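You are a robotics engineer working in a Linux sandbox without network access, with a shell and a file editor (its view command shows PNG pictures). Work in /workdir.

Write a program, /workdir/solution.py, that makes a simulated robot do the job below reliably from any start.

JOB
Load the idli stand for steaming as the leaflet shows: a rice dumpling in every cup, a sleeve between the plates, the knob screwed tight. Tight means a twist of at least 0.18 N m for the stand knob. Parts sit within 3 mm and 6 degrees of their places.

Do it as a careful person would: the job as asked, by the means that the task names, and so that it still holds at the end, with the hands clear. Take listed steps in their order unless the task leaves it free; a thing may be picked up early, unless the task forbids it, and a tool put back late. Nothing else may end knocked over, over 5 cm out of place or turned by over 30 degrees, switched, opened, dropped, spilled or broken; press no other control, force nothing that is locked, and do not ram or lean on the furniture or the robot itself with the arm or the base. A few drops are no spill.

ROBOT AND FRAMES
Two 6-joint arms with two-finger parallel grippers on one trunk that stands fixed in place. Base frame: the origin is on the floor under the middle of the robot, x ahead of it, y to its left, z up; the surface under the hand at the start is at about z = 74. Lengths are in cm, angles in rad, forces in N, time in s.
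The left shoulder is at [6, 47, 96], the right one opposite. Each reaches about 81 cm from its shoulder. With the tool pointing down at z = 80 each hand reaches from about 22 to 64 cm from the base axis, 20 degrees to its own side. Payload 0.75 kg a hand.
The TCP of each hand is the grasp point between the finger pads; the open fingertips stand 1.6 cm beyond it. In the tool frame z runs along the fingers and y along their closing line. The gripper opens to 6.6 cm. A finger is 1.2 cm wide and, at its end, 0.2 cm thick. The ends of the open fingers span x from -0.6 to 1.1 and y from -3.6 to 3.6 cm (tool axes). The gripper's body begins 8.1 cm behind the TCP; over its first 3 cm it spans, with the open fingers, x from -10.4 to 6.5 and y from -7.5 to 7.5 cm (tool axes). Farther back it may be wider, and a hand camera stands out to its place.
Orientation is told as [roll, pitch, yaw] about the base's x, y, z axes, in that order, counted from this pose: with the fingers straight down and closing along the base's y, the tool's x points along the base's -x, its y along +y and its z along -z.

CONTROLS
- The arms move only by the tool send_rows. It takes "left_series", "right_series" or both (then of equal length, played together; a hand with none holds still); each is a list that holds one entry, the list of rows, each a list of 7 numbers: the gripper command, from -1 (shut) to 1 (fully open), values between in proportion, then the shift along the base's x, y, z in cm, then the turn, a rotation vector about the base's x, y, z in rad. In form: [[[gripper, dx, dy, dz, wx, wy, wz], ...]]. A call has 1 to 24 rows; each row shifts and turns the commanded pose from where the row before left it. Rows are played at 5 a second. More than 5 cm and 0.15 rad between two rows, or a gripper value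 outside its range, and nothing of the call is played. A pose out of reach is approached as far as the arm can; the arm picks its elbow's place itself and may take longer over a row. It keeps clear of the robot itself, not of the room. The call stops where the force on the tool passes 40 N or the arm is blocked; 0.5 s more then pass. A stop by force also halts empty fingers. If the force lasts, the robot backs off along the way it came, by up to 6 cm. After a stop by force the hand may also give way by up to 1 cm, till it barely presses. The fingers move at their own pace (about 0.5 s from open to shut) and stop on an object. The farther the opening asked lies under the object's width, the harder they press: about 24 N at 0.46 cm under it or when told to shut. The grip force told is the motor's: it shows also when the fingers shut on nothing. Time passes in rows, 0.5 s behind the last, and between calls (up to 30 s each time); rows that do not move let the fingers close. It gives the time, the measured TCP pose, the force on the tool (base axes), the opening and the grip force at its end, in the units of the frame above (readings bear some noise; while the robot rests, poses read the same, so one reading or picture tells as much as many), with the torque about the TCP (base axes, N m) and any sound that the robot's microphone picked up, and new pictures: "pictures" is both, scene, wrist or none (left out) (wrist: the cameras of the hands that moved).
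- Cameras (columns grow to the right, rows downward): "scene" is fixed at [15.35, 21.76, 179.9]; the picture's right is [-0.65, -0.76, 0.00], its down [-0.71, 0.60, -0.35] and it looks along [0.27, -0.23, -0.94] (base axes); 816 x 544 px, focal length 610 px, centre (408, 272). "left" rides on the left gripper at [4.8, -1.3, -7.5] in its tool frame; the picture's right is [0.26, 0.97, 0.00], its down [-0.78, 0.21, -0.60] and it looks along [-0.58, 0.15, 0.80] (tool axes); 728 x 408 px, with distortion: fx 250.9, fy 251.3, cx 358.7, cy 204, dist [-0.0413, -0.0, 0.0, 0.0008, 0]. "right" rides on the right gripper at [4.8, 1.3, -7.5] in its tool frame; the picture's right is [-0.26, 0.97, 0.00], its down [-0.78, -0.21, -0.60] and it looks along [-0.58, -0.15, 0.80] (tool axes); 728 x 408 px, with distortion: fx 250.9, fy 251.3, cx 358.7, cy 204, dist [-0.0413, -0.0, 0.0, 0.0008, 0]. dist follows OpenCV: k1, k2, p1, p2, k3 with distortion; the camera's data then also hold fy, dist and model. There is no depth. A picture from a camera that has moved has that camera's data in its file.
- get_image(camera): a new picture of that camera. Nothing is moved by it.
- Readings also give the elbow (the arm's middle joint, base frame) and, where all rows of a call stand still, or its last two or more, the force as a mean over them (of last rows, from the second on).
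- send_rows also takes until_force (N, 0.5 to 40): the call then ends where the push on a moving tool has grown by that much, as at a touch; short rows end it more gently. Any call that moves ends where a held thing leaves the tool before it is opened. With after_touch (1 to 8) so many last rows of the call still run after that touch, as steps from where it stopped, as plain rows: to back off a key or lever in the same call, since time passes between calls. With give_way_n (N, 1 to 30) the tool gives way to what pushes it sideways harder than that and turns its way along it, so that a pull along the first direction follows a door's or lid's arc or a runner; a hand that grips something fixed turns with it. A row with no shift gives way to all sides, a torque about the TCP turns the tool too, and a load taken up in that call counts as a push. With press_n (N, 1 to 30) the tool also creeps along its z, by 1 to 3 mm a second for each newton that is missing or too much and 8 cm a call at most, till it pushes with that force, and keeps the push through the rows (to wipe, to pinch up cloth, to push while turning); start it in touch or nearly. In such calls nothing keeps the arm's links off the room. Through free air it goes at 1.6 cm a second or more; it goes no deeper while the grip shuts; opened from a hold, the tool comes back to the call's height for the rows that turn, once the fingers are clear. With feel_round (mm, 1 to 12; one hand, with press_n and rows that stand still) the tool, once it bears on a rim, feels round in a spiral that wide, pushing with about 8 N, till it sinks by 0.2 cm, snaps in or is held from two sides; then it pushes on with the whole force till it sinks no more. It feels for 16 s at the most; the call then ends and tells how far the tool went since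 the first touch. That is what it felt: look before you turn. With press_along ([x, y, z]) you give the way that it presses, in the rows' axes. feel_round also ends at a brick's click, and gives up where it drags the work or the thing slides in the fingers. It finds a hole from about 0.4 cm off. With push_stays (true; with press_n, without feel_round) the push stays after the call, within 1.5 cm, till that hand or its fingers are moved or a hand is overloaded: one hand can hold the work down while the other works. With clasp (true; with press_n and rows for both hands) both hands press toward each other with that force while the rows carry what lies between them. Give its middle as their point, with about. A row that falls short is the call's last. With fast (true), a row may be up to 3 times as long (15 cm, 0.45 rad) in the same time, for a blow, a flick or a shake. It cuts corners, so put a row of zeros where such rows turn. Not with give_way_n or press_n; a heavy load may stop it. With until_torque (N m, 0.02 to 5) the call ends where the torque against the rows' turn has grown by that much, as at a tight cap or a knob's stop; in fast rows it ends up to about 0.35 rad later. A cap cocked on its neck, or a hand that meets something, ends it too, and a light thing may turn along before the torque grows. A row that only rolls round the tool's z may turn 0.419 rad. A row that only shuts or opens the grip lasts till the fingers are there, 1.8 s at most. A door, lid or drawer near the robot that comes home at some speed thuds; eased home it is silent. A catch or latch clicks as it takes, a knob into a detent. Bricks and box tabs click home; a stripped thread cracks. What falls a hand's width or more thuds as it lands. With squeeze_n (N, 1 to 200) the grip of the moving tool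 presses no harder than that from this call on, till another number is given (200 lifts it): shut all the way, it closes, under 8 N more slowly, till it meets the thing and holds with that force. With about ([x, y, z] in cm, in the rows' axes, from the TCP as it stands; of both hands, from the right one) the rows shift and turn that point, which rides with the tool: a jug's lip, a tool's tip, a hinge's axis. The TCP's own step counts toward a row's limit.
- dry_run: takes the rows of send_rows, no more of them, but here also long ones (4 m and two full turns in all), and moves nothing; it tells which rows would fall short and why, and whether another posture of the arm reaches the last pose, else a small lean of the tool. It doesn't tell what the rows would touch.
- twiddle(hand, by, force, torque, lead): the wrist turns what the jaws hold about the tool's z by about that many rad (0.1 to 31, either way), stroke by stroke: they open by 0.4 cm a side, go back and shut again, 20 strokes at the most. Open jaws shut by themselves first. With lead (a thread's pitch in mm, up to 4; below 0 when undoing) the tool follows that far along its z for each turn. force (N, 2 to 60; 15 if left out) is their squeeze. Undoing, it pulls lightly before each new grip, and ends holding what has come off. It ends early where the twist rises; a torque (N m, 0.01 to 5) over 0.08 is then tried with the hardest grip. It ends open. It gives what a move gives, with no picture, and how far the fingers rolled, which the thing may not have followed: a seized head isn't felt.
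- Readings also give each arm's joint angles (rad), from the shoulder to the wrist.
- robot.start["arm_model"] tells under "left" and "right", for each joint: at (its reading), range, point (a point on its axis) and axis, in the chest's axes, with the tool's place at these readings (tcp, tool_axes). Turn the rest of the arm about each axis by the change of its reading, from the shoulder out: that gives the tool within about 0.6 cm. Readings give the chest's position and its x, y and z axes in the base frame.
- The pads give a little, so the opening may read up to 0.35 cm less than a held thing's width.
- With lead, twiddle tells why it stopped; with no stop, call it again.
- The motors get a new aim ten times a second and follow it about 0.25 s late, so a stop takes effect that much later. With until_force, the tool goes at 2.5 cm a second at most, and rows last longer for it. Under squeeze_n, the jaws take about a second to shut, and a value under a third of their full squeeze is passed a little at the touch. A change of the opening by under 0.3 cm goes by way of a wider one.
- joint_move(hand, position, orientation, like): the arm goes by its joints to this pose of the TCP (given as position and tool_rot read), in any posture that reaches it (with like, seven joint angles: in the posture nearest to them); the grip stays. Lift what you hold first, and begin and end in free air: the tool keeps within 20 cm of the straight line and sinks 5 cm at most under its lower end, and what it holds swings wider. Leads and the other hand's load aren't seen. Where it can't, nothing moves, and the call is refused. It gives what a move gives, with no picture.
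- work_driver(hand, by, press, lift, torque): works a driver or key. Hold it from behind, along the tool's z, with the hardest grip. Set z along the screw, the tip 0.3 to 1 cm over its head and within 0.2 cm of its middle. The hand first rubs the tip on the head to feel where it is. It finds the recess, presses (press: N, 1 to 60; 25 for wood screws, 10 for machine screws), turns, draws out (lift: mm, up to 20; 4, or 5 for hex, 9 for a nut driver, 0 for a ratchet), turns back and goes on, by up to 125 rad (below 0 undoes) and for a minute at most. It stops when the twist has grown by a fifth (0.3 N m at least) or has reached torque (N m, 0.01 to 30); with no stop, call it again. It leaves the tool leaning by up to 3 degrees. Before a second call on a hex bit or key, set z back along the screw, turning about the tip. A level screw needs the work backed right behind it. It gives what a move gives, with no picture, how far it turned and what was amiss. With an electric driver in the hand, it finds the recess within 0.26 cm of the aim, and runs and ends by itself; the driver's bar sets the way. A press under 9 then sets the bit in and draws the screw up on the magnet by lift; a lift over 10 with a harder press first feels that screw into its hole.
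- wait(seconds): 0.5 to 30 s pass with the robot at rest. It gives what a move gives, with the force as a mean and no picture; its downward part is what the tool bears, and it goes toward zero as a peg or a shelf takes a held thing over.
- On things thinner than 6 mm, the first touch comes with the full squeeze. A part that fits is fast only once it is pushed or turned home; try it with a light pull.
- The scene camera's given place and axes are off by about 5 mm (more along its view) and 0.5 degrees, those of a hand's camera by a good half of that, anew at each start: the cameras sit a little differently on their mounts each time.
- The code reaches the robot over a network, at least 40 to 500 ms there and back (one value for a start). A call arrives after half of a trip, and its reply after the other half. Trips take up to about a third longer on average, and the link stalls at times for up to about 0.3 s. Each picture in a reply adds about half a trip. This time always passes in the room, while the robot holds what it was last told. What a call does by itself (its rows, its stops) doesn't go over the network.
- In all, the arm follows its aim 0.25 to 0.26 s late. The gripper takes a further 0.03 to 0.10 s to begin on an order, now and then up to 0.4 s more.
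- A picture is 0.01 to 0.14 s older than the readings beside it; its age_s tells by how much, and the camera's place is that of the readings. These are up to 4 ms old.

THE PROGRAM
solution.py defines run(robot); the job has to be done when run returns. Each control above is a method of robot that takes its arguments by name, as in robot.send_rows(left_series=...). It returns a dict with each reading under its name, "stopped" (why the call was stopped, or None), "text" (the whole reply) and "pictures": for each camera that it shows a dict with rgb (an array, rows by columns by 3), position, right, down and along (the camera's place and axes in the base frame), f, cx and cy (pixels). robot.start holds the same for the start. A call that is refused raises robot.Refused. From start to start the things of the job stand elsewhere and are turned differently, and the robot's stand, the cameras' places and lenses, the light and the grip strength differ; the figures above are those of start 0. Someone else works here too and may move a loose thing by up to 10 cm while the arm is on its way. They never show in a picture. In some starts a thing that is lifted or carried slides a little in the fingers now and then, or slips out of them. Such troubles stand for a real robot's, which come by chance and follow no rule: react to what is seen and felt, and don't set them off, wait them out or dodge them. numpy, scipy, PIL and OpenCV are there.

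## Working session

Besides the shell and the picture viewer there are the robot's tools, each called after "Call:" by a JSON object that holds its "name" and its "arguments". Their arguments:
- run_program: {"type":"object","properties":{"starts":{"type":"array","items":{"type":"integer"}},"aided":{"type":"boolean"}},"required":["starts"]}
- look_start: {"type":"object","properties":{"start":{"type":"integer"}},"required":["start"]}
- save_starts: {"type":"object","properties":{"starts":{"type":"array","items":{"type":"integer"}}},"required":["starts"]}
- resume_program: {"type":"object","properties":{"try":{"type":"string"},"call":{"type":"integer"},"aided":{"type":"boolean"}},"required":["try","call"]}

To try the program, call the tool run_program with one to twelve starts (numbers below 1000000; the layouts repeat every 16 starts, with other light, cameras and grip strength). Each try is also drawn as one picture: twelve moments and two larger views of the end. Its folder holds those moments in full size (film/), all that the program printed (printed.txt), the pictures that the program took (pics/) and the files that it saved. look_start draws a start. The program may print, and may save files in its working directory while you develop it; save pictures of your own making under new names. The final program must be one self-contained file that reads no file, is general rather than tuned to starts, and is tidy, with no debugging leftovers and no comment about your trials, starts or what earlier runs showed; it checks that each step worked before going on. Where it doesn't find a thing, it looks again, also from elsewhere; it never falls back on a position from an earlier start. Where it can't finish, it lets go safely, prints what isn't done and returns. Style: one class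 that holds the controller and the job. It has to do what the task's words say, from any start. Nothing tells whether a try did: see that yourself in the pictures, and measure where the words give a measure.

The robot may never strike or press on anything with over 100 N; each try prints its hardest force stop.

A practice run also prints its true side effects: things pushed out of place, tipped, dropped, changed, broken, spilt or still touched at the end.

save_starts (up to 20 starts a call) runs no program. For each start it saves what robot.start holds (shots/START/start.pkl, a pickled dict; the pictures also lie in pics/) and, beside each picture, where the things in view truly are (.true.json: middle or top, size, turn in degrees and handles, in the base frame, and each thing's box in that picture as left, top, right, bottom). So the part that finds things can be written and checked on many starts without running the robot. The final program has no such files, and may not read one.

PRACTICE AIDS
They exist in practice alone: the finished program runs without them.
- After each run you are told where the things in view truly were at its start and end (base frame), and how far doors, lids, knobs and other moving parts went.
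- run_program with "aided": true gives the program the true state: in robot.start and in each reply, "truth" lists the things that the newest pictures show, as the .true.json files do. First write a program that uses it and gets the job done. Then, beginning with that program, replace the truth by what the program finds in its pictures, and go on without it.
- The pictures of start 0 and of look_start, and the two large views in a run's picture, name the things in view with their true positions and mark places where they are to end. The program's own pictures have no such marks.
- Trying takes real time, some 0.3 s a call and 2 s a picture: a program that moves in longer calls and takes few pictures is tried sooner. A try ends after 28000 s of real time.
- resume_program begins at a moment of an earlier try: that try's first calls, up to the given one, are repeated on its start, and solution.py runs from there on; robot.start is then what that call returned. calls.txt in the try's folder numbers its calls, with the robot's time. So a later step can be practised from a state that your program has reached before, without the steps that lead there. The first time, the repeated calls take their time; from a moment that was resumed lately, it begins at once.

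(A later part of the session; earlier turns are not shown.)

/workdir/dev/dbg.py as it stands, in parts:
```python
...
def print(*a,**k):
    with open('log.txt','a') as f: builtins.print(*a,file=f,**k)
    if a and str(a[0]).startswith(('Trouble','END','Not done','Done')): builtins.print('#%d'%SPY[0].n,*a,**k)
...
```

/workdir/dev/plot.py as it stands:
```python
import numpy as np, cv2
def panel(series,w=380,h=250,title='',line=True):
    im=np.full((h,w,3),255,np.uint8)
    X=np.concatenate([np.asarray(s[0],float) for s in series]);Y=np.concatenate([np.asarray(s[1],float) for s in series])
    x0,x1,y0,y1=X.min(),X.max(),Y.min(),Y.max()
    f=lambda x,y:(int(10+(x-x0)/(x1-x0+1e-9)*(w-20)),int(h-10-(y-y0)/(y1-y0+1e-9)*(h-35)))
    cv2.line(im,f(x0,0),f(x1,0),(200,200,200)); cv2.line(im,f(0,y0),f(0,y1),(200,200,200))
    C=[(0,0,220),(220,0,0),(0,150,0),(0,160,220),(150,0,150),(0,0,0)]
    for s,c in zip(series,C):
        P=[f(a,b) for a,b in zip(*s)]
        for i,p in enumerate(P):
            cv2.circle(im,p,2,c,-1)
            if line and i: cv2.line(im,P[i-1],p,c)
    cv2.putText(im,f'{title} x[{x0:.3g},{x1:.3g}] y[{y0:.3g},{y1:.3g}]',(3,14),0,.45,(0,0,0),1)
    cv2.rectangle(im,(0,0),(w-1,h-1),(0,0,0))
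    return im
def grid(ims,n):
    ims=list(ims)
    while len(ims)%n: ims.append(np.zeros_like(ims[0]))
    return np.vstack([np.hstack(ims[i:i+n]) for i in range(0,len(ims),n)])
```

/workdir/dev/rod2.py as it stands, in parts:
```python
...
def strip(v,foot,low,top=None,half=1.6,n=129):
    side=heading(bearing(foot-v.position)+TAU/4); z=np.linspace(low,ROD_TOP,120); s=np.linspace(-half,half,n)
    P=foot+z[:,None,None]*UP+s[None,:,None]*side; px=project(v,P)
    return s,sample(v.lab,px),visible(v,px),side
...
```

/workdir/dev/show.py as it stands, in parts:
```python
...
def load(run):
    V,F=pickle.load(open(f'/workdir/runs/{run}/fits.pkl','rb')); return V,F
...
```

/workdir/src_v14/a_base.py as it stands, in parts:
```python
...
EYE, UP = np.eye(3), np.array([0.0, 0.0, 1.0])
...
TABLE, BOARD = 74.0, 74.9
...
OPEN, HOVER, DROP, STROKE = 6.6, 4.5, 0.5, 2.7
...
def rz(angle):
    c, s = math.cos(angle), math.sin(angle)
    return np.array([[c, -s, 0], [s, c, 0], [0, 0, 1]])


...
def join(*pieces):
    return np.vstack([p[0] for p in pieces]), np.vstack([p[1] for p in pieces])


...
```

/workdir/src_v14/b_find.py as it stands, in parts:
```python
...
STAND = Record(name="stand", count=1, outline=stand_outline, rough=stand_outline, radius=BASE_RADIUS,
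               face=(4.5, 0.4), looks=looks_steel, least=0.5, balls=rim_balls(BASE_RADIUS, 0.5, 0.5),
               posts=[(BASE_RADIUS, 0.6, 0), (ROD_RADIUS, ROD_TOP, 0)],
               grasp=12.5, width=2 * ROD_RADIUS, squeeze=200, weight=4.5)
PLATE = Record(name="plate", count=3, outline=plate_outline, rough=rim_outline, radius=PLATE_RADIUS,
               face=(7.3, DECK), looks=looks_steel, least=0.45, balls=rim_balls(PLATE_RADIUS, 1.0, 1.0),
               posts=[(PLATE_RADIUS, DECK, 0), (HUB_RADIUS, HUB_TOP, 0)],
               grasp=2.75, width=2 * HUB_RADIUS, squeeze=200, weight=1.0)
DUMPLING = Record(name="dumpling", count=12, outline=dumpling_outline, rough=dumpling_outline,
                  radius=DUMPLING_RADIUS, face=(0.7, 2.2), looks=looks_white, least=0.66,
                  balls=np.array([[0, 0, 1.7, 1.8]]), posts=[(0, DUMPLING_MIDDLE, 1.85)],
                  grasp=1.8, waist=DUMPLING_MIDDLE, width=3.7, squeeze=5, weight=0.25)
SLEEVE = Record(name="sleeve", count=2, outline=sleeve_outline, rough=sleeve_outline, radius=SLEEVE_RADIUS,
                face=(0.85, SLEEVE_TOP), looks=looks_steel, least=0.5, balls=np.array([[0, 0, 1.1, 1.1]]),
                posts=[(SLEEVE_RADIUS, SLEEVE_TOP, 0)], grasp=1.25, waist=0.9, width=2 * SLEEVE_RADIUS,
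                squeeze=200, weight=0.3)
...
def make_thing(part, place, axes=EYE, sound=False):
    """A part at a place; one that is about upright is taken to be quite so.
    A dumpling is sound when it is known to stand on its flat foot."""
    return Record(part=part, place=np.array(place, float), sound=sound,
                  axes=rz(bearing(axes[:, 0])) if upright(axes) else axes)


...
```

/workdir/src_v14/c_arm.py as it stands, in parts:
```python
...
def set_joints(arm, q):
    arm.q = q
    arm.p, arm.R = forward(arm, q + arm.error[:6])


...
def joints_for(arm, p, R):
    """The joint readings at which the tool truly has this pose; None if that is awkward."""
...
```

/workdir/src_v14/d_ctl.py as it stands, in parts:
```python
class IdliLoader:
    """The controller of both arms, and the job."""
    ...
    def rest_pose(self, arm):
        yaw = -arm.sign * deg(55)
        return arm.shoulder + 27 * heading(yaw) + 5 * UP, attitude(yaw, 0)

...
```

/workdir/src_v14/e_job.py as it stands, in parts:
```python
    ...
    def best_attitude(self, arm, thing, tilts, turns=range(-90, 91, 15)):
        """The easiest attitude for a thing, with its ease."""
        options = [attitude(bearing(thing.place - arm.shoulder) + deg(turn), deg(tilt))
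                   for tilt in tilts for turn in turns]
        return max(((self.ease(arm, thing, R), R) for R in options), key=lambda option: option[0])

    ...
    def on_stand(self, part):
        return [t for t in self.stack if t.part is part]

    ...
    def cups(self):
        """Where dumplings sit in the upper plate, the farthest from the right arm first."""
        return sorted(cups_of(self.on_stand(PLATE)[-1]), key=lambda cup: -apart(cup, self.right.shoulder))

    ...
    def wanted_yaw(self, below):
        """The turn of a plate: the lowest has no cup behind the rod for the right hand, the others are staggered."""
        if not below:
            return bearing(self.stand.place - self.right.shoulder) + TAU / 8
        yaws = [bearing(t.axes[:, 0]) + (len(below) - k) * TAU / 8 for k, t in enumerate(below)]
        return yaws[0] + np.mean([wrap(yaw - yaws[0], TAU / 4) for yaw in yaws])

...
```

Call:
{"name": "run_program", "arguments": {"starts": [2012,2013,2014,2015,2016,2017,2018,2019,2020,2021,2022,2023]}}

```text
start 2012: the program ran to its end; ended at 1093 s after 623 calls; force stops 0; side effects: none; picture: runs/043_start2012/film.png
truly, at the start (base frame, cm): idli stand middle [53.8, 3.8, 82.2], turned 87.0 degrees; idli plate middle [48.5, 42.5, 76.5], turned 90.0 degrees; rice dumpling middle [44.4, -9.9, 76.6], turned 89.0 degrees; rice dumpling middle [44.6, -16.3, 76.6], turned 139.0 degrees; rice dumpling middle [44.2, -22.6, 76.6], turned -171.0 degrees; rice dumpling middle [44.4, -29.1, 76.6], turned -121.0 degrees; spacer sleeve middle [65.4, -11.6, 75.8], turned 89.0 degrees; idli plate middle [48.5, 25.5, 76.5], turned 107.0 degrees; rice dumpling middle [50.9, -10.2, 76.6], turned 109.0 degrees; rice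 dumpling middle [51.1, -16.7, 76.6], turned 159.0 degrees; rice dumpling middle [50.7, -23.0, 76.6], turned -151.0 degrees; rice dumpling middle [50.9, -29.5, 76.6], turned -101.0 degrees; spacer sleeve middle [65.3, -18.6, 75.8], turned 89.0 degrees; idli plate middle [62.7, 34.0, 76.5], turned 124.0 degrees; rice dumpling middle [57.3, -10.6, 76.6], turned 129.0 degrees; rice dumpling middle [57.6, -17.1, 76.6], turned 179.0 degrees
truly, at the end (base frame, cm): idli stand middle [29.3, -0.9, 82.2], turned 91.0 degrees; idli plate middle [29.3, -0.9, 77.4], turned 63.0 degrees; rice dumpling middle [26.8, -28.4, 75.7], turned 81.0 degrees; rice dumpling middle [27.7, -34.4, 75.7], turned -80.0 degrees; rice dumpling middle [32.7, -34.5, 75.7], turned 177.0 degrees; rice dumpling middle [36.4, -33.7, 75.7], turned -124.0 degrees; spacer sleeve middle [65.4, -11.6, 75.8], turned 89.0 degrees; idli plate middle [48.5, 25.5, 76.5], turned 107.0 degrees; rice dumpling middle [30.7, -28.2, 75.7], turned -106.0 degrees; rice dumpling middle [33.7, -21.9, 75.8], turned 65.0 degrees; rice dumpling middle [34.3, -28.3, 75.7], turned -144.0 degrees; rice dumpling middle [26.5, -21.4, 75.7], turned -161.0 degrees; spacer sleeve middle [65.3, -18.6, 75.8], turned 89.0 degrees; idli plate middle [62.7, 34.0, 76.5], turned 124.0 degrees; rice dumpling middle [30.0, -22.2, 75.7], turned 158.0 degrees; rice dumpling middle [33.5, 0.5, 77.7], turned -62.0 degrees
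Trouble: the stand slipped out of the fingers.
Trouble: the stand slipped out of the fingers.
Trouble: the right arm was stopped.
Trouble: the right arm was stopped.
Not done: plates still to be put on: 2; dumplings still to be put on: 9; sleeves still to be put on: 2; knobs still to be put on: 1; the knob is not screwed tight.

start 2013: the program ran to its end; ended at 1268 s after 765 calls; force stops 0; side effects: none; picture: runs/043_start2013/film.png
truly, at the start (base frame, cm): idli stand middle [55.8, 5.5, 82.2], turned -87.0 degrees; idli plate middle [47.9, 40.7, 76.5], turned 92.0 degrees; rice dumpling middle [44.5, -12.1, 76.6], turned 89.0 degrees; rice dumpling middle [44.6, -18.5, 76.6], turned 139.0 degrees; rice dumpling middle [44.2, -24.9, 76.6], turned -171.0 degrees; rice dumpling middle [44.3, -31.3, 76.6], turned -121.0 degrees; spacer sleeve middle [67.1, -12.4, 75.8], turned 157.0 degrees; idli plate middle [48.6, 23.7, 76.5], turned 109.0 degrees; rice dumpling middle [51.0, -12.5, 76.6], turned 109.0 degrees; rice dumpling middle [51.1, -18.9, 76.6], turned 159.0 degrees; rice dumpling middle [50.6, -25.3, 76.6], turned -151.0 degrees; rice dumpling middle [50.8, -31.7, 76.6], turned -101.0 degrees; spacer sleeve middle [65.2, -19.5, 75.8], turned -81.0 degrees; idli plate middle [62.4, 32.8, 76.5], turned 126.0 degrees; rice dumpling middle [57.4, -13.0, 76.6], turned 129.0 degrees; rice dumpling middle [57.6, -19.4, 76.6], turned 179.0 degrees
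truly, at the end (base frame, cm): idli stand middle [31.5, -2.5, 82.2], turned -107.0 degrees; idli plate middle [31.5, -2.6, 77.4], turned 58.0 degrees; rice dumpling middle [36.0, -1.5, 87.7], turned 76.0 degrees; rice dumpling middle [30.5, 1.9, 87.7], turned 174.0 degrees; rice dumpling middle [32.4, -6.8, 87.7], turned -63.0 degrees; rice dumpling middle [27.1, -3.5, 87.7], turned -21.0 degrees; idli plate middle [31.4, -2.5, 82.4], turned 103.0 degrees; rice dumpling middle [28.9, -6.4, 82.7], turned -119.0 degrees; rice dumpling middle [35.3, -4.9, 82.7], turned 43.0 degrees; idli plate middle [31.5, -2.5, 87.4], turned 58.0 degrees; rice dumpling middle [32.5, -7.0, 77.7], turned -100.0 degrees; rice dumpling middle [27.2, -3.5, 77.7], turned -170.0 degrees; stand knob middle [31.5, -2.5, 90.6], turned 96.0 degrees; dumpling board middle [54.8, -22.2, 74.4], turned -91.0 degrees; plate board middle [55.2, 32.5, 74.4], turned -88.0 degrees
Trouble: the right arm was stopped.
Trouble: the right arm was stopped.
Done: the stand is loaded and its knob is tight.

start 2014: the program ran to its end; ended at 1163 s after 747 calls; force stops 0; side effects: none; picture: runs/043_start2014/film.png
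truly, at the start (base frame, cm): idli stand middle [54.0, 12.0, 82.2], turned 19.0 degrees; idli plate middle [48.5, 52.5, 76.5], turned 90.0 degrees; rice dumpling middle [44.0, -3.7, 76.6], turned 90.0 degrees; rice dumpling middle [44.3, -10.1, 76.6], turned 140.0 degrees; rice dumpling middle [44.0, -16.5, 76.6], turned -170.0 degrees; rice dumpling middle [44.4, -22.9, 76.6], turned -120.0 degrees; spacer sleeve middle [65.1, -5.0, 75.8], turned 90.0 degrees; idli plate middle [48.5, 35.5, 76.5], turned 107.0 degrees; rice dumpling middle [50.5, -4.0, 76.6], turned 110.0 degrees; rice dumpling middle [50.8, -10.4, 76.6], turned 160.0 degrees; rice dumpling middle [50.5, -16.8, 76.6], turned -150.0 degrees; rice dumpling middle [50.9, -23.2, 76.6], turned -100.0 degrees; spacer sleeve middle [65.1, -12.0, 75.8], turned 90.0 degrees; idli plate middle [62.7, 44.0, 76.5], turned 124.0 degrees; rice dumpling middle [57.0, -4.2, 76.6], turned 130.0 degrees; rice dumpling middle [57.3, -10.6, 76.6], turned -180.0 degrees
truly, at the end (base frame, cm): idli stand middle [30.8, -2.2, 82.2], turned 38.0 degrees; idli plate middle [30.8, -2.2, 77.4], turned 59.0 degrees; rice dumpling middle [26.4, -3.2, 87.7], turned 18.0 degrees; rice dumpling middle [35.2, -0.9, 87.7], turned 111.0 degrees; rice dumpling middle [31.9, -6.5, 87.7], turned 171.0 degrees; rice dumpling middle [29.6, 2.2, 87.7], turned -140.0 degrees; idli plate middle [30.8, -2.1, 82.4], turned 104.0 degrees; rice dumpling middle [34.6, -4.4, 82.7], turned 170.0 degrees; rice dumpling middle [28.4, -6.0, 82.7], turned -125.0 degrees; idli plate middle [30.8, -2.1, 87.4], turned 59.0 degrees; rice dumpling middle [26.3, -3.3, 77.7], turned 173.0 degrees; rice dumpling middle [31.8, -6.6, 77.7], turned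 -105.0 degrees; stand knob middle [30.8, -2.2, 90.6], turned -87.0 degrees; dumpling board middle [54.6, -13.5, 74.4], turned -90.0 degrees
Trouble: the stand slipped out of the fingers.
Trouble: the stand is not where it was.
Done: the stand is loaded and its knob is tight.

start 2015: the program ran to its end; ended at 1411 s after 743 calls; force stops 0; side effects: none; picture: runs/043_start2015/film.png
truly, at the start (base frame, cm): idli stand middle [55.5, 6.8, 82.2], turned -84.0 degrees; idli plate middle [48.5, 42.5, 76.5], turned 90.0 degrees; rice dumpling middle [43.8, -11.6, 76.6], turned 93.0 degrees; rice dumpling middle [44.5, -18.0, 76.6], turned 143.0 degrees; rice dumpling middle [44.6, -24.4, 76.6], turned -167.0 degrees; rice dumpling middle [45.3, -30.8, 76.6], turned -117.0 degrees; spacer sleeve middle [65.0, -11.8, 75.8], turned 93.0 degrees; idli plate middle [48.5, 25.5, 76.5], turned 107.0 degrees; rice dumpling middle [50.3, -11.6, 76.6], turned 113.0 degrees; rice dumpling middle [51.0, -17.9, 76.6], turned 163.0 degrees; rice dumpling middle [51.1, -24.3, 76.6], turned -147.0 degrees; rice dumpling middle [51.8, -30.7, 76.6], turned -97.0 degrees; spacer sleeve middle [65.4, -18.8, 75.8], turned 93.0 degrees; idli plate middle [62.7, 34.0, 76.5], turned 124.0 degrees; rice dumpling middle [57.7, -9.8, 76.6], turned -36.0 degrees; rice dumpling middle [57.5, -17.8, 76.6], turned -177.0 degrees
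truly, at the end (base frame, cm): idli stand middle [31.0, -2.7, 82.2], turned -100.0 degrees; idli plate middle [31.0, -2.7, 77.4], turned 60.0 degrees; rice dumpling middle [26.6, -3.8, 87.7], turned 72.0 degrees; rice dumpling middle [32.1, -7.0, 87.7], turned 171.0 degrees; rice dumpling middle [29.8, 1.7, 87.7], turned -160.0 degrees; rice dumpling middle [35.2, -1.5, 87.7], turned -153.0 degrees; idli plate middle [31.0, -2.7, 82.4], turned 105.0 degrees; rice dumpling middle [28.7, -6.6, 82.7], turned 135.0 degrees; idli plate middle [31.0, -2.7, 87.4], turned 60.0 degrees; rice dumpling middle [32.1, -6.9, 77.7], turned 44.0 degrees; rice dumpling middle [26.8, -3.9, 77.7], turned 128.0 degrees; stand knob middle [31.0, -2.7, 90.6], turned 93.0 degrees; dumpling board middle [55.0, -20.9, 74.4], turned -87.0 degrees; plate board middle [55.5, 34.0, 74.4], turned -90.0 degrees
Trouble: the plate is not where it was.
Done: the stand is loaded and its knob is tight.

start 2016: the program ran to its end; ended at 1101 s after 646 calls; force stops 0; side effects: none; picture: runs/043_start2016/film.png
truly, at the start (base frame, cm): idli stand middle [52.9, 3.6, 82.2], turned 20.0 degrees; idli plate middle [48.5, 42.5, 76.5], turned 90.0 degrees; rice dumpling middle [42.7, -15.4, 76.6], turned 96.0 degrees; rice dumpling middle [43.6, -21.7, 76.6], turned 146.0 degrees; rice dumpling middle [44.0, -28.1, 76.6], turned -164.0 degrees; rice dumpling middle [44.9, -34.5, 76.6], turned -114.0 degrees; spacer sleeve middle [63.8, -14.6, 75.8], turned 96.0 degrees; idli plate middle [48.5, 25.5, 76.5], turned 107.0 degrees; rice dumpling middle [49.2, -15.0, 76.6], turned 116.0 degrees; rice dumpling middle [50.1, -21.4, 76.6], turned 166.0 degrees; rice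 dumpling middle [50.5, -27.8, 76.6], turned -144.0 degrees; rice dumpling middle [51.4, -34.1, 76.6], turned -94.0 degrees; spacer sleeve middle [64.0, -20.3, 75.8], turned 64.0 degrees; idli plate middle [62.7, 34.0, 76.5], turned 124.0 degrees; rice dumpling middle [55.7, -14.7, 76.6], turned 136.0 degrees; rice dumpling middle [56.6, -21.0, 76.6], turned -174.0 degrees
truly, at the end (base frame, cm): idli stand middle [31.0, -1.6, 82.2], turned 7.0 degrees; idli plate middle [31.1, -1.7, 77.4], turned 58.0 degrees; rice dumpling middle [26.7, -2.7, 87.7], turned 106.0 degrees; rice dumpling middle [32.0, -6.0, 87.7], turned 115.0 degrees; rice dumpling middle [30.0, 2.7, 87.7], turned 165.0 degrees; rice dumpling middle [35.4, -0.6, 87.6], turned -163.0 degrees; idli plate middle [31.0, -1.6, 82.4], turned 104.0 degrees; rice dumpling middle [28.8, -5.4, 82.7], turned 136.0 degrees; rice dumpling middle [34.8, -3.8, 82.7], turned -55.0 degrees; idli plate middle [31.0, -1.7, 87.4], turned 59.0 degrees; rice dumpling middle [26.6, -2.7, 77.7], turned 74.0 degrees; rice dumpling middle [32.2, -6.1, 77.7], turned -147.0 degrees; stand knob middle [31.0, -1.6, 90.6], turned 121.0 degrees; dumpling board middle [54.2, -24.1, 74.4], turned -84.0 degrees; plate board middle [55.5, 34.0, 74.4], turned -90.0 degrees
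Done: the stand is loaded and its knob is tight.

start 2017: the program ran to its end; ended at 1222 s after 637 calls; force stops 0; side effects: none; picture: runs/043_start2017/film.png
truly, at the start (base frame, cm): idli stand middle [54.2, 16.6, 82.2], turned -86.0 degrees; idli plate middle [48.5, 52.5, 76.5], turned 90.0 degrees; rice dumpling middle [44.0, -0.4, 76.6], turned 88.0 degrees; rice dumpling middle [44.0, -6.8, 76.6], turned 138.0 degrees; rice dumpling middle [43.4, -13.2, 76.6], turned -172.0 degrees; rice dumpling middle [43.5, -19.6, 76.6], turned -122.0 degrees; spacer sleeve middle [63.1, -3.8, 75.8], turned -91.0 degrees; idli plate middle [48.5, 35.5, 76.5], turned 107.0 degrees; rice dumpling middle [50.4, -1.0, 76.6], turned 108.0 degrees; rice dumpling middle [50.5, -7.4, 76.6], turned 158.0 degrees; rice dumpling middle [49.9, -13.8, 76.6], turned -152.0 degrees; rice dumpling middle [51.3, -21.8, 76.6], turned 31.0 degrees; spacer sleeve middle [64.7, -9.7, 75.8], turned 88.0 degrees; idli plate middle [62.7, 44.0, 76.5], turned 124.0 degrees; rice dumpling middle [56.9, -1.6, 76.6], turned 128.0 degrees; rice dumpling middle [57.0, -8.0, 76.6], turned 178.0 degrees
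truly, at the end (base frame, cm): idli stand middle [30.5, -2.8, 82.2], turned -111.0 degrees; idli plate middle [30.5, -2.8, 77.4], turned 56.0 degrees; rice dumpling middle [29.7, 1.8, 87.7], turned 42.0 degrees; rice dumpling middle [35.0, -1.9, 87.7], turned 64.0 degrees; rice dumpling middle [26.2, -3.5, 87.7], turned -163.0 degrees; rice dumpling middle [31.4, -7.1, 87.7], turned -140.0 degrees; idli plate middle [30.5, -2.8, 82.4], turned 100.0 degrees; rice dumpling middle [34.2, -5.4, 82.7], turned -142.0 degrees; rice dumpling middle [27.8, -6.5, 82.7], turned -132.0 degrees; idli plate middle [30.6, -2.7, 87.4], turned 56.0 degrees; rice dumpling middle [31.3, -7.1, 77.7], turned -121.0 degrees; rice dumpling middle [26.1, -3.6, 77.7], turned 166.0 degrees; stand knob middle [30.5, -2.8, 90.6], turned -98.0 degrees; dumpling board middle [54.1, -10.8, 74.4], turned -92.0 degrees
Done: the stand is loaded and its knob is tight.

start 2018: the program ran to its end; ended at 1048 s after 662 calls; force stops 0; side effects: none; picture: runs/043_start2018/film.png
truly, at the start (base frame, cm): idli stand middle [54.6, 6.6, 82.2], turned -108.0 degrees; idli plate middle [48.5, 42.5, 76.5], turned 90.0 degrees; rice dumpling middle [43.4, -9.5, 76.6], turned 86.0 degrees; rice dumpling middle [43.3, -16.0, 76.6], turned 136.0 degrees; rice dumpling middle [42.6, -22.3, 76.6], turned -174.0 degrees; rice dumpling middle [42.5, -28.7, 76.6], turned -124.0 degrees; spacer sleeve middle [64.4, -12.3, 75.8], turned 86.0 degrees; idli plate middle [48.5, 25.5, 76.5], turned 107.0 degrees; rice dumpling middle [49.9, -10.3, 76.6], turned 106.0 degrees; rice dumpling middle [49.8, -16.7, 76.6], turned 156.0 degrees; rice dumpling middle [49.1, -23.0, 76.6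], turned -154.0 degrees; rice dumpling middle [49.0, -29.4, 76.6], turned -104.0 degrees; spacer sleeve middle [63.9, -17.8, 75.8], turned 12.0 degrees; idli plate middle [62.7, 34.0, 76.5], turned 124.0 degrees; rice dumpling middle [56.4, -11.0, 76.6], turned 126.0 degrees; rice dumpling middle [56.3, -17.4, 76.6], turned 176.0 degrees
truly, at the end (base frame, cm): idli stand middle [31.0, -2.1, 82.2], turned -121.0 degrees; idli plate middle [31.0, -2.2, 77.4], turned 60.0 degrees; rice dumpling middle [35.4, -0.9, 87.7], turned 42.0 degrees; rice dumpling middle [29.7, 2.3, 87.7], turned 170.0 degrees; rice dumpling middle [32.2, -6.5, 87.7], turned -81.0 degrees; rice dumpling middle [26.7, -3.3, 87.7], turned -21.0 degrees; idli plate middle [31.0, -2.2, 82.4], turned 105.0 degrees; rice dumpling middle [34.9, -4.3, 82.7], turned -132.0 degrees; rice dumpling middle [28.7, -6.1, 82.7], turned -65.0 degrees; idli plate middle [31.0, -2.2, 87.4], turned 61.0 degrees; rice dumpling middle [32.2, -6.5, 77.7], turned -117.0 degrees; rice dumpling middle [26.7, -3.4, 77.7], turned -130.0 degrees; stand knob middle [31.0, -2.1, 90.6], turned 91.0 degrees; dumpling board middle [53.4, -20.1, 74.4], turned -94.0 degrees; plate board middle [55.5, 34.0, 74.4], turned -90.0 degrees
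Trouble: the right arm was stopped.
Done: the stand is loaded and its knob is tight.

start 2019: the program ran to its end; ended at 1232 s after 764 calls; force stops 0; side effects: none; picture: runs/043_start2019/film.png
truly, at the start (base frame, cm): idli stand middle [54.5, 15.3, 82.2], turned -64.0 degrees; idli plate middle [48.5, 52.5, 76.5], turned 90.0 degrees; rice dumpling middle [44.5, -3.4, 76.6], turned 91.0 degrees; rice dumpling middle [44.9, -9.8, 76.6], turned 141.0 degrees; rice dumpling middle [44.7, -16.2, 76.6], turned -169.0 degrees; rice dumpling middle [45.1, -22.6, 76.6], turned -119.0 degrees; spacer sleeve middle [65.6, -4.4, 75.8], turned 91.0 degrees; idli plate middle [48.5, 35.5, 76.5], turned 107.0 degrees; rice dumpling middle [51.0, -3.5, 76.6], turned 111.0 degrees; rice dumpling middle [51.4, -9.9, 76.6], turned 161.0 degrees; rice dumpling middle [51.2, -16.3, 76.6], turned -149.0 degrees; rice dumpling middle [51.6, -22.7, 76.6], turned -99.0 degrees; spacer sleeve middle [65.7, -11.4, 75.8], turned 91.0 degrees; idli plate middle [62.7, 44.0, 76.5], turned 124.0 degrees; rice dumpling middle [57.5, -3.7, 76.6], turned 131.0 degrees; rice dumpling middle [57.9, -10.1, 76.6], turned -179.0 degrees
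truly, at the end (base frame, cm): idli stand middle [30.5, -2.2, 82.2], turned -82.0 degrees; idli plate middle [30.4, -2.2, 77.4], turned 56.0 degrees; rice dumpling middle [31.5, -6.5, 87.7], turned 49.0 degrees; rice dumpling middle [34.9, -1.2, 87.7], turned 103.0 degrees; rice dumpling middle [26.0, -3.1, 87.7], turned -154.0 degrees; rice dumpling middle [29.6, 2.3, 87.7], turned -79.0 degrees; idli plate middle [30.5, -2.2, 82.4], turned 102.0 degrees; rice dumpling middle [28.1, -5.9, 82.7], turned 122.0 degrees; rice dumpling middle [34.5, -4.7, 82.7], turned -83.0 degrees; idli plate middle [30.4, -2.2, 87.4], turned 57.0 degrees; rice dumpling middle [31.3, -6.4, 77.7], turned -140.0 degrees; rice dumpling middle [26.0, -2.9, 77.7], turned 173.0 degrees; stand knob middle [30.5, -2.2, 90.6], turned -12.0 degrees
Done: the stand is loaded and its knob is tight.

start 2020: the program ran to its end; ended at 1564 s after 806 calls; force stops 0; side effects: none; picture: runs/043_start2020/film.png
truly, at the start (base frame, cm): idli stand middle [53.1, 6.3, 82.2], turned -90.0 degrees; idli plate middle [48.5, 42.5, 76.5], turned 90.0 degrees; rice dumpling middle [43.5, -9.5, 76.6], turned 91.0 degrees; rice dumpling middle [43.9, -15.9, 76.6], turned 141.0 degrees; rice dumpling middle [43.7, -22.3, 76.6], turned -169.0 degrees; rice dumpling middle [44.2, -28.7, 76.6], turned -119.0 degrees; spacer sleeve middle [63.9, -8.7, 75.8], turned 133.0 degrees; idli plate middle [48.5, 25.5, 76.5], turned 107.0 degrees; rice dumpling middle [50.0, -9.7, 76.6], turned 111.0 degrees; rice dumpling middle [50.4, -16.1, 76.6], turned 161.0 degrees; rice dumpling middle [50.2, -22.5, 76.6], turned -149.0 degrees; rice dumpling middle [50.7, -28.9, 76.6],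 turned -99.0 degrees; spacer sleeve middle [64.8, -17.6, 75.8], turned 91.0 degrees; idli plate middle [62.7, 34.0, 76.5], turned 124.0 degrees; rice dumpling middle [56.5, -9.9, 76.6], turned 131.0 degrees; rice dumpling middle [56.9, -16.3, 76.6], turned -179.0 degrees
truly, at the end (base frame, cm): idli stand middle [30.0, -2.9, 82.2], turned -105.0 degrees; idli plate middle [30.0, -2.9, 77.4], turned 62.0 degrees; rice dumpling middle [31.2, -7.2, 87.7], turned 69.0 degrees; rice dumpling middle [34.4, -1.5, 87.7], turned 140.0 degrees; rice dumpling middle [25.7, -4.1, 87.7], turned -145.0 degrees; rice dumpling middle [28.7, 1.5, 87.7], turned -9.0 degrees; idli plate middle [30.0, -2.9, 82.4], turned 107.0 degrees; rice dumpling middle [27.8, -6.8, 82.7], turned 133.0 degrees; rice dumpling middle [34.0, -5.0, 82.7], turned -71.0 degrees; idli plate middle [30.0, -2.9, 87.4], turned 62.0 degrees; rice dumpling middle [31.3, -7.1, 77.7], turned -117.0 degrees; rice dumpling middle [25.7, -4.3, 77.7], turned -169.0 degrees; stand knob middle [30.0, -2.9, 90.6], turned 119.0 degrees; dumpling board middle [54.3, -19.2, 74.4], turned -89.0 degrees; plate board middle [55.5, 34.0, 74.4], turned -90.0 degrees
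Trouble: the sleeve is not where it was.
Trouble: the dumpling was not gripped well.
Trouble: the dumpling was not gripped well.
Trouble: a dumpling is not seen in its place.
Trouble: a dumpling is not seen in its place.
Trouble: the dumpling was not gripped well.
Trouble: the dumpling was not gripped well.
Trouble: a dumpling is not seen in its place.
Done: the stand is loaded and its knob is tight.

start 2021: the program ran to its end; ended at 1462 s after 767 calls; force stops 0; side effects: none; picture: runs/043_start2021/film.png
truly, at the start (base frame, cm): idli stand middle [55.1, 14.2, 82.2], turned -66.0 degrees; idli plate middle [48.5, 52.5, 76.5], turned 90.0 degrees; rice dumpling middle [43.3, -1.4, 76.6], turned 89.0 degrees; rice dumpling middle [43.5, -7.8, 76.6], turned 139.0 degrees; rice dumpling middle [43.1, -14.2, 76.6], turned -171.0 degrees; rice dumpling middle [43.3, -20.6, 76.6], turned -121.0 degrees; spacer sleeve middle [64.3, -3.2, 75.8], turned 89.0 degrees; idli plate middle [48.5, 35.5, 76.5], turned 107.0 degrees; rice dumpling middle [49.8, -1.8, 76.6], turned 109.0 degrees; rice dumpling middle [50.0, -8.2, 76.6], turned 159.0 degrees; rice dumpling middle [49.6, -14.6, 76.6], turned -151.0 degrees; rice dumpling middle [49.7, -21.0, 76.6], turned -101.0 degrees; spacer sleeve middle [64.2, -10.2, 75.8], turned 89.0 degrees; idli plate middle [62.7, 44.0, 76.5], turned 124.0 degrees; rice dumpling middle [56.3, -2.2, 76.6], turned 129.0 degrees; rice dumpling middle [56.5, -8.6, 76.6], turned 179.0 degrees
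truly, at the end (base frame, cm): idli stand middle [30.6, -2.4, 82.2], turned -82.0 degrees; idli plate middle [30.7, -2.5, 77.4], turned 64.0 degrees; rice dumpling middle [34.9, -0.8, 87.6], turned 0.0 degrees; rice dumpling middle [26.3, -4.0, 87.7], turned -41.0 degrees; rice dumpling middle [32.1, -6.7, 87.7], turned -146.0 degrees; rice dumpling middle [29.2, 1.8, 87.7], turned -72.0 degrees; idli plate middle [30.6, -2.4, 82.4], turned 109.0 degrees; rice dumpling middle [28.6, -6.4, 82.7], turned -128.0 degrees; idli plate middle [30.6, -2.4, 87.4], turned 64.0 degrees; rice dumpling middle [32.1, -6.6, 77.7], turned -137.0 degrees; rice dumpling middle [26.3, -3.9, 77.7], turned 172.0 degrees; stand knob middle [30.6, -2.4, 90.6], turned 177.0 degrees; dumpling board middle [53.7, -11.5, 74.4], turned -91.0 degrees
Trouble: the dumpling slipped out of the fingers.
Done: the stand is loaded and its knob is tight.

start 2022: the program ran to its end; ended at 1307 s after 820 calls; force stops 0; side effects: none; picture: runs/043_start2022/film.png
truly, at the start (base frame, cm): idli stand middle [52.5, 11.4, 82.2], turned -85.0 degrees; idli plate middle [48.5, 47.5, 76.5], turned 90.0 degrees; rice dumpling middle [42.7, -4.7, 76.6], turned -173.0 degrees; rice dumpling middle [44.0, -11.1, 76.6], turned 139.0 degrees; rice dumpling middle [43.5, -17.5, 76.6], turned -171.0 degrees; rice dumpling middle [43.7, -23.9, 76.6], turned -121.0 degrees; spacer sleeve middle [64.9, -6.5, 75.8], turned 89.0 degrees; idli plate middle [48.5, 30.5, 76.5], turned 107.0 degrees; rice dumpling middle [50.3, -5.2, 76.6], turned 109.0 degrees; rice dumpling middle [50.5, -11.6, 76.6], turned 159.0 degrees; rice dumpling middle [50.0, -18.0, 76.6], turned -151.0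 degrees; rice dumpling middle [50.2, -24.4, 76.6], turned -101.0 degrees; spacer sleeve middle [64.7, -13.5, 75.8], turned 89.0 degrees; idli plate middle [62.7, 39.0, 76.5], turned 124.0 degrees; rice dumpling middle [56.8, -5.6, 76.6], turned 129.0 degrees; rice dumpling middle [57.0, -12.0, 76.6], turned 179.0 degrees
truly, at the end (base frame, cm): idli stand middle [30.6, -2.1, 82.2], turned -95.0 degrees; idli plate middle [30.6, -2.1, 77.4], turned 62.0 degrees; rice dumpling middle [26.4, -3.3, 87.7], turned 119.0 degrees; rice dumpling middle [34.9, -0.7, 87.7], turned 115.0 degrees; rice dumpling middle [32.0, -6.3, 87.7], turned -140.0 degrees; rice dumpling middle [29.2, 2.2, 87.7], turned -67.0 degrees; idli plate middle [30.7, -2.0, 82.4], turned 107.0 degrees; rice dumpling middle [34.7, -4.1, 82.7], turned -177.0 degrees; rice dumpling middle [28.5, -6.0, 82.7], turned -122.0 degrees; rice dumpling middle [26.7, 0.1, 82.7], turned -113.0 degrees; idli plate middle [30.7, -2.0, 87.4], turned 63.0 degrees; rice dumpling middle [26.3, -3.5, 77.7], turned 175.0 degrees; rice dumpling middle [32.0, -6.5, 77.7], turned -46.0 degrees; stand knob middle [30.6, -2.1, 90.6], turned -148.0 degrees; dumpling board middle [54.2, -14.8, 74.4], turned -91.0 degrees
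Trouble: the stand is not where it was.
Trouble: the right arm was stopped.
Trouble: the right arm was stopped.
Done: the stand is loaded and its knob is tight.

start 2023: the program ran to its end; ended at 1132 s after 703 calls; force stops 0; side effects: none; picture: runs/043_start2023/film.png
truly, at the start (base frame, cm): idli stand middle [60.0, 5.9, 82.2], turned -106.0 degrees; idli plate middle [48.5, 42.5, 76.5], turned 90.0 degrees; rice dumpling middle [43.5, -10.3, 76.6], turned 94.0 degrees; rice dumpling middle [44.2, -16.7, 76.6], turned 144.0 degrees; rice dumpling middle [44.3, -23.1, 76.6], turned -166.0 degrees; rice dumpling middle [45.1, -29.4, 76.6], turned -116.0 degrees; spacer sleeve middle [64.6, -10.3, 75.8], turned 94.0 degrees; idli plate middle [48.5, 25.5, 76.5], turned 107.0 degrees; rice dumpling middle [50.0, -10.2, 76.6], turned 114.0 degrees; rice dumpling middle [50.7, -16.5, 76.6], turned 164.0 degrees; rice dumpling middle [50.9, -22.9, 76.6], turned -146.0 degrees; rice dumpling middle [51.6, -29.3, 76.6], turned -96.0 degrees; spacer sleeve middle [63.4, -17.7, 75.8], turned -82.0 degrees; idli plate middle [62.7, 34.0, 76.5], turned 124.0 degrees; rice dumpling middle [56.5, -10.0, 76.6], turned 134.0 degrees; rice dumpling middle [57.2, -16.4, 76.6], turned -176.0 degrees
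truly, at the end (base frame, cm): idli stand middle [31.4, -2.9, 82.2], turned -141.0 degrees; idli plate middle [31.4, -2.9, 77.4], turned 57.0 degrees; rice dumpling middle [26.9, -3.8, 87.7], turned 54.0 degrees; rice dumpling middle [32.2, -7.3, 87.7], turned 167.0 degrees; rice dumpling middle [30.5, 1.6, 87.7], turned -68.0 degrees; rice dumpling middle [35.7, -1.9, 87.7], turned -23.0 degrees; idli plate middle [31.3, -2.9, 82.4], turned 102.0 degrees; rice dumpling middle [28.7, -6.8, 82.7], turned 130.0 degrees; rice dumpling middle [35.2, -5.4, 82.7], turned -72.0 degrees; idli plate middle [31.3, -2.9, 87.4], turned 57.0 degrees; rice dumpling middle [26.9, -3.8, 77.7], turned 67.0 degrees; rice dumpling middle [32.3, -7.3, 77.7], turned -155.0 degrees; stand knob middle [31.4, -2.9, 90.6], turned 93.0 degrees; dumpling board middle [54.7, -19.5, 74.4], turned -86.0 degrees; plate board middle [55.5, 34.0, 74.4], turned -90.0 degrees
Trouble: the dumpling is not where it was.
Done: the stand is loaded and its knob is tight.
```

```bash
cd /workdir && cat > dev/meas.py <<'EOF'
# usage: meas.py FILE ; lines: start | px py yaw (x3, from the bottom) | dumplings x y z ...
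import sys,math,numpy as np
for l in open(sys.argv[1]):
    if not l.strip(): continue
    n,P,Dm=l.split('|'); P=np.array(P.split(),float).reshape(-1,3); Dm=np.array(Dm.split(),float).reshape(-1,3)
    out=[]
    for d in Dm:
        p=P[int(round((d[2]-77.7)/5))]
        out.append(min(math.hypot(d[0]-p[0]-4.5*math.cos(a),d[1]-p[1]-4.5*math.sin(a)) for a in np.radians(p[2]-45+90*np.arange(4))))
    st=[(P[1,2]-P[0,2])%90-45,(P[2,2]-P[0,2]+45)%90-45]
    print(n,'worst %.2f'%max(out),np.round(out,2),'stagger err',st)
EOF
cat > dev/m043.txt <<'EOF'
2013|31.5 -2.6 58 31.4 -2.5 103 31.5 -2.5 58|36.0 -1.5 87.7 30.5 1.9 87.7 32.4 -6.8 87.7 27.1 -3.5 87.7 28.9 -6.4 82.7 35.3 -4.9 82.7 32.5 -7.0 77.7 27.2 -3.5 77.7
2014|30.8 -2.2 59 30.8 -2.1 104 30.8 -2.1 59|26.4 -3.2 87.7 35.2 -0.9 87.7 31.9 -6.5 87.7 29.6 2.2 87.7 34.6 -4.4 82.7 28.4 -6.0 82.7 26.3 -3.3 77.7 31.8 -6.6 77.7
2015|31.0 -2.7 60 31.0 -2.7 105 31.0 -2.7 60|26.6 -3.8 87.7 32.1 -7.0 87.7 29.8 1.7 87.7 35.2 -1.5 87.7 28.7 -6.6 82.7 32.1 -6.9 77.7 26.8 -3.9 77.7
2016|31.1 -1.7 58 31.0 -1.6 104 31.0 -1.7 59|26.7 -2.7 87.7 32.0 -6.0 87.7 30.0 2.7 87.7 35.4 -0.6 87.6 28.8 -5.4 82.7 34.8 -3.8 82.7 26.6 -2.7 77.7 32.2 -6.1 77.7
2017|30.5 -2.8 56 30.5 -2.8 100 30.6 -2.7 56|29.7 1.8 87.7 35.0 -1.9 87.7 26.2 -3.5 87.7 31.4 -7.1 87.7 34.2 -5.4 82.7 27.8 -6.5 82.7 31.3 -7.1 77.7 26.1 -3.6 77.7
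2018|31.0 -2.2 60 31.0 -2.2 105 31.0 -2.2 61|35.4 -0.9 87.7 29.7 2.3 87.7 32.2 -6.5 87.7 26.7 -3.3 87.7 34.9 -4.3 82.7 28.7 -6.1 82.7 32.2 -6.5 77.7 26.7 -3.4 77.7
2019|30.4 -2.2 56 30.5 -2.2 102 30.4 -2.2 57|31.5 -6.5 87.7 34.9 -1.2 87.7 26.0 -3.1 87.7 29.6 2.3 87.7 28.1 -5.9 82.7 34.5 -4.7 82.7 31.3 -6.4 77.7 26.0 -2.9 77.7
2020|30.0 -2.9 62 30.0 -2.9 107 30.0 -2.9 62|31.2 -7.2 87.7 34.4 -1.5 87.7 25.7 -4.1 87.7 28.7 1.5 87.7 27.8 -6.8 82.7 34.0 -5.0 82.7 31.3 -7.1 77.7 25.7 -4.3 77.7
2021|30.7 -2.5 64 30.6 -2.4 109 30.6 -2.4 64|34.9 -0.8 87.6 26.3 -4.0 87.7 32.1 -6.7 87.7 29.2 1.8 87.7 28.6 -6.4 82.7 32.1 -6.6 77.7 26.3 -3.9 77.7
2022|30.6 -2.1 62 30.7 -2.0 107 30.7 -2.0 63|26.4 -3.3 87.7 34.9 -0.7 87.7 32.0 -6.3 87.7 29.2 2.2 87.7 34.7 -4.1 82.7 28.5 -6.0 82.7 26.7 0.1 82.7 26.3 -3.5 77.7 32.0 -6.5 77.7
2023|31.4 -2.9 57 31.3 -2.9 102 31.3 -2.9 57|26.9 -3.8 87.7 32.2 -7.3 87.7 30.5 1.6 87.7 35.7 -1.9 87.7 28.7 -6.8 82.7 35.2 -5.4 82.7 26.9 -3.8 77.7 32.3 -7.3 77.7
EOF
python3 dev/meas.py dev/m043.txt; cat dev/pp.py; ls runs/043_start2012/pics | grep png | tr '\n' ' ' | cut -c1-2500
```

```text
2013 worst 0.14 [0.12 0.02 0.14 0.02 0.14 0.09 0.02 0.14] stagger err [np.float64(0.0), np.float64(0.0)]
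2014 worst 0.13 [0.04 0.12 0.04 0.13 0.06 0.09 0.13 0.09] stagger err [np.float64(0.0), np.float64(0.0)]
2015 worst 0.16 [0.08 0.08 0.06 0.15 0.05 0.16 0.15] stagger err [np.float64(0.0), np.float64(0.0)]
2016 worst 0.13 [0.11 0.11 0.09 0.04 0.13 0.13 0.12 0.09] stagger err [np.float64(1.0), np.float64(1.0)]
2017 worst 0.13 [0.09 0.06 0.06 0.06 0.02 0.12 0.13 0.06] stagger err [np.float64(-1.0), np.float64(0.0)]
2018 worst 0.18 [0.1  0.18 0.05 0.14 0.15 0.05 0.06 0.06] stagger err [np.float64(0.0), np.float64(1.0)]
2019 worst 0.23 [0.19 0.12 0.04 0.17 0.09 0.23 0.22 0.16] stagger err [np.float64(1.0), np.float64(1.0)]
2020 worst 0.13 [0.12 0.13 0.12 0.1  0.11 0.03 0.1  0.08] stagger err [np.float64(0.0), np.float64(0.0)]
2021 worst 0.17 [0.14 0.14 0.06 0.09 0.05 0.17 0.16] stagger err [np.float64(0.0), np.float64(0.0)]
2022 worst 0.14 [0.09 0.12 0.09 0.14 0.03 0.09 0.03 0.08 0.13] stagger err [np.float64(0.0), np.float64(1.0)]
2023 worst 0.20 [0.04 0.04 0.17 0.06 0.2  0.14 0.1  0.04] stagger err [np.float64(0.0), np.float64(0.0)]
import sys,cv2,glob,numpy as np
run=sys.argv[1]; k=float(sys.argv[3]) if len(sys.argv)>3 else .7; ims=[]
for n in sys.argv[2].split(','):
    f=glob.glob(f'/workdir/runs/{run}/pics/{int(n):03d}_*.png')[0]; im=cv2.resize(cv2.imread(f),(int(728*k),int(408*k)),interpolation=cv2.INTER_AREA); im=(255*(im/255.)**.8).astype(np.uint8); cv2.putText(im,n,(4,18),0,.6,(0,255,255),2); ims.append(im)
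c=max(1,1600//ims[0].shape[1])
while len(ims)%c: ims.append(0*ims[0])
cv2.imwrite('/workdir/dev/a.png',np.vstack([np.hstack(ims[i:i+c]) for i in range(0,len(ims),c)]))
000_left.png 000_right.png 000_scene.png 003_scene.png 006_left.png 008_left.png 011_left.png 015_left.png 017_left.png 021_right.png 024_right.png 026_right.png 030_right.png 033_right.png 035_scene.png 039_left.png 051_scene.png 055_left.png 072_scene.png 075_right.png 080_left.png 088_left.png 092_right.png 096_right.png 113_right.png 117_right.png 125_right.png 133_right.png 137_right.png 146_right.png 153_right.png 157_right.png 174_right.png 190_right.png 210_right.png 226_right.png 244_right.png 260_right.png 275_scene.png 277_right.png 280_right.png 287_right.png 291_right.png 294_right.png 312_right.png 332_right.png 348_right.png 365_right.png 381_right.png 397_right.png 413_right.png 428_right.png 444_right.png 460_right.png 475_right.png 491_right.png 506_right.png 522_right.png 538_right.png 553_right.png 569_right.png 584_right.png 600_right.png 615_right.png 634_right.png 650_right.png 665_right.png 
```

View /workdir/runs/043_start2012/film.png

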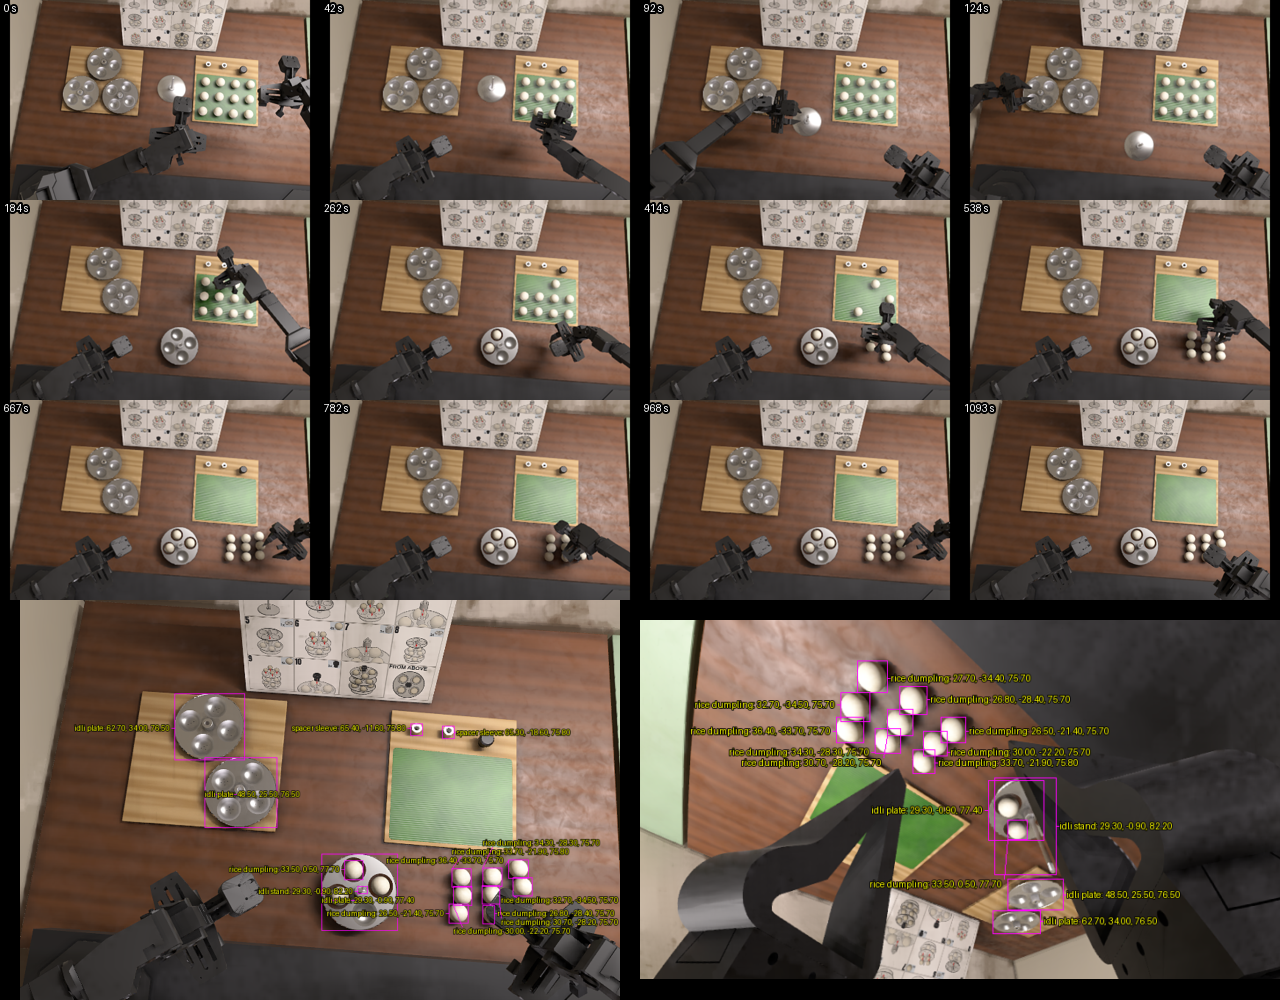

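```bash
cd /workdir && cat dev/u2.py | head -30; cat > dev/reach.py <<'EOF'
import sys; sys.path.insert(0,'/workdir/dev')
import u2; from u2 import *
st=pickle.load(open('/workdir/shots/1000/start.pkl','rb')); u2.measure_mount=lambda v:(np.zeros(3),.1)
x=IdliLoader(Record(start=st,Refused=KeyError))
for a in x.arms: set_joints(a,joints_for(a,*x.rest_pose(a)))
def worst(px,py,level,tilts=(12,20,28,36),turns=range(-120,121,10)):
    x.loose=[make_thing(STAND,(px,py,TABLE))]; x.stack=[]
    for k in range(level+1):
        if k: x.stack.append(make_thing(SLEEVE,x.seat()))
        x.stack.append(make_thing(PLATE,x.seat(),rz(x.wanted_yaw(x.on_stand(PLATE)))))
    out=[]
    for c in x.cups():
        seat=make_thing(DUMPLING,c+DROP*UP)
        out.append(max(x.best_attitude(x.right,seat,[t],turns)[0] for t in tilts))
        x.stack.append(make_thing(DUMPLING,c))
    return min(out)
if __name__=='__main__':
  for level in eval(sys.argv[1]):
    print('level',level)
    for px in eval(sys.argv[2]):
        print(px,' '.join('%5.2f'%worst(px,py,level) for py in eval(sys.argv[3])),flush=True)
EOF
time python3 dev/reach.py "[0]" "[28,28.5,29,29.5,30,30.5,31,32,33,35,38,41]" "[-12,-8,-4.5,-2,0.5,4,8]"
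```

```text
import sys,os,pickle,json,time,glob
sys.path.insert(0,'/workdir/dev')
exec(compile(''.join(open(_f).read() for _f in sorted(glob.glob('/workdir/src/[a-y]_*.py'))),'src','exec'))
from plot import panel,grid
np.set_printoptions(precision=2,suppress=True,linewidth=200)
def rgb_of(view): return (cv2.cvtColor(view.lab/np.float32([1,1.6,1.6]),cv2.COLOR_Lab2BGR)*255).clip(0,255).astype(np.uint8)
def draw(view,outline,c,A,im=None,col=(0,0,255),k=1):
    if im is None: im=cv2.resize(rgb_of(view),None,fx=k,fy=k,interpolation=cv2.INTER_CUBIC)
    px=trace(view,outline,np.array(c,float),A)[1]; ok=visible(view,px)
    for u,o in zip(px,ok):
        if np.abs(u).max()<2000: cv2.circle(im,tuple(int(round(v)) for v in (u+.5)*k-.5),1 if k>1 else 0,col if o else (255,128,0),-1)
    return im
def crop(im,view,c,r,k=1):
    u=((project(view,np.array(c,float))+.5)*k).astype(int); r=int(r*k)
    return cv2.copyMakeBorder(im,2000,2000,2000,2000,0)[2000+u[1]-r:2000+u[1]+r,2000+u[0]-r:2000+u[0]+r]
level 0
28 -0.81 -0.65 -0.52 -0.44 -0.35 -0.33 -0.32
28.5 -0.40 -0.38 -0.36 -0.35 -0.34 -0.28 -0.32
29 -0.24 -0.26 -0.19 -0.17 -0.17 -0.16 -0.71
29.5 -0.18 -0.18 -0.16 -0.08 -0.03 -0.03 -0.71
30 -0.13 -0.04  2.10  2.18  2.19  2.10 -0.71
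30.5  2.13  2.15  2.17  2.18  2.26  2.23 -0.71
31  2.33  2.46  2.57  2.64  2.71  2.14 -0.71
32  2.88  2.97  3.04  2.97  2.78  2.02 -0.19
33  2.90  2.98  3.03  2.94  2.73  1.97 -0.19
35  3.03  3.04  2.97  2.84  2.60  1.73 -0.18
38  3.04  3.02  2.87  2.66  2.02 -0.01 -0.29
41  3.05  2.94  2.68  2.05  1.56 -0.18 -0.28
real	0m17.684s
user	0m17.758s
sys	0m0.052s
```

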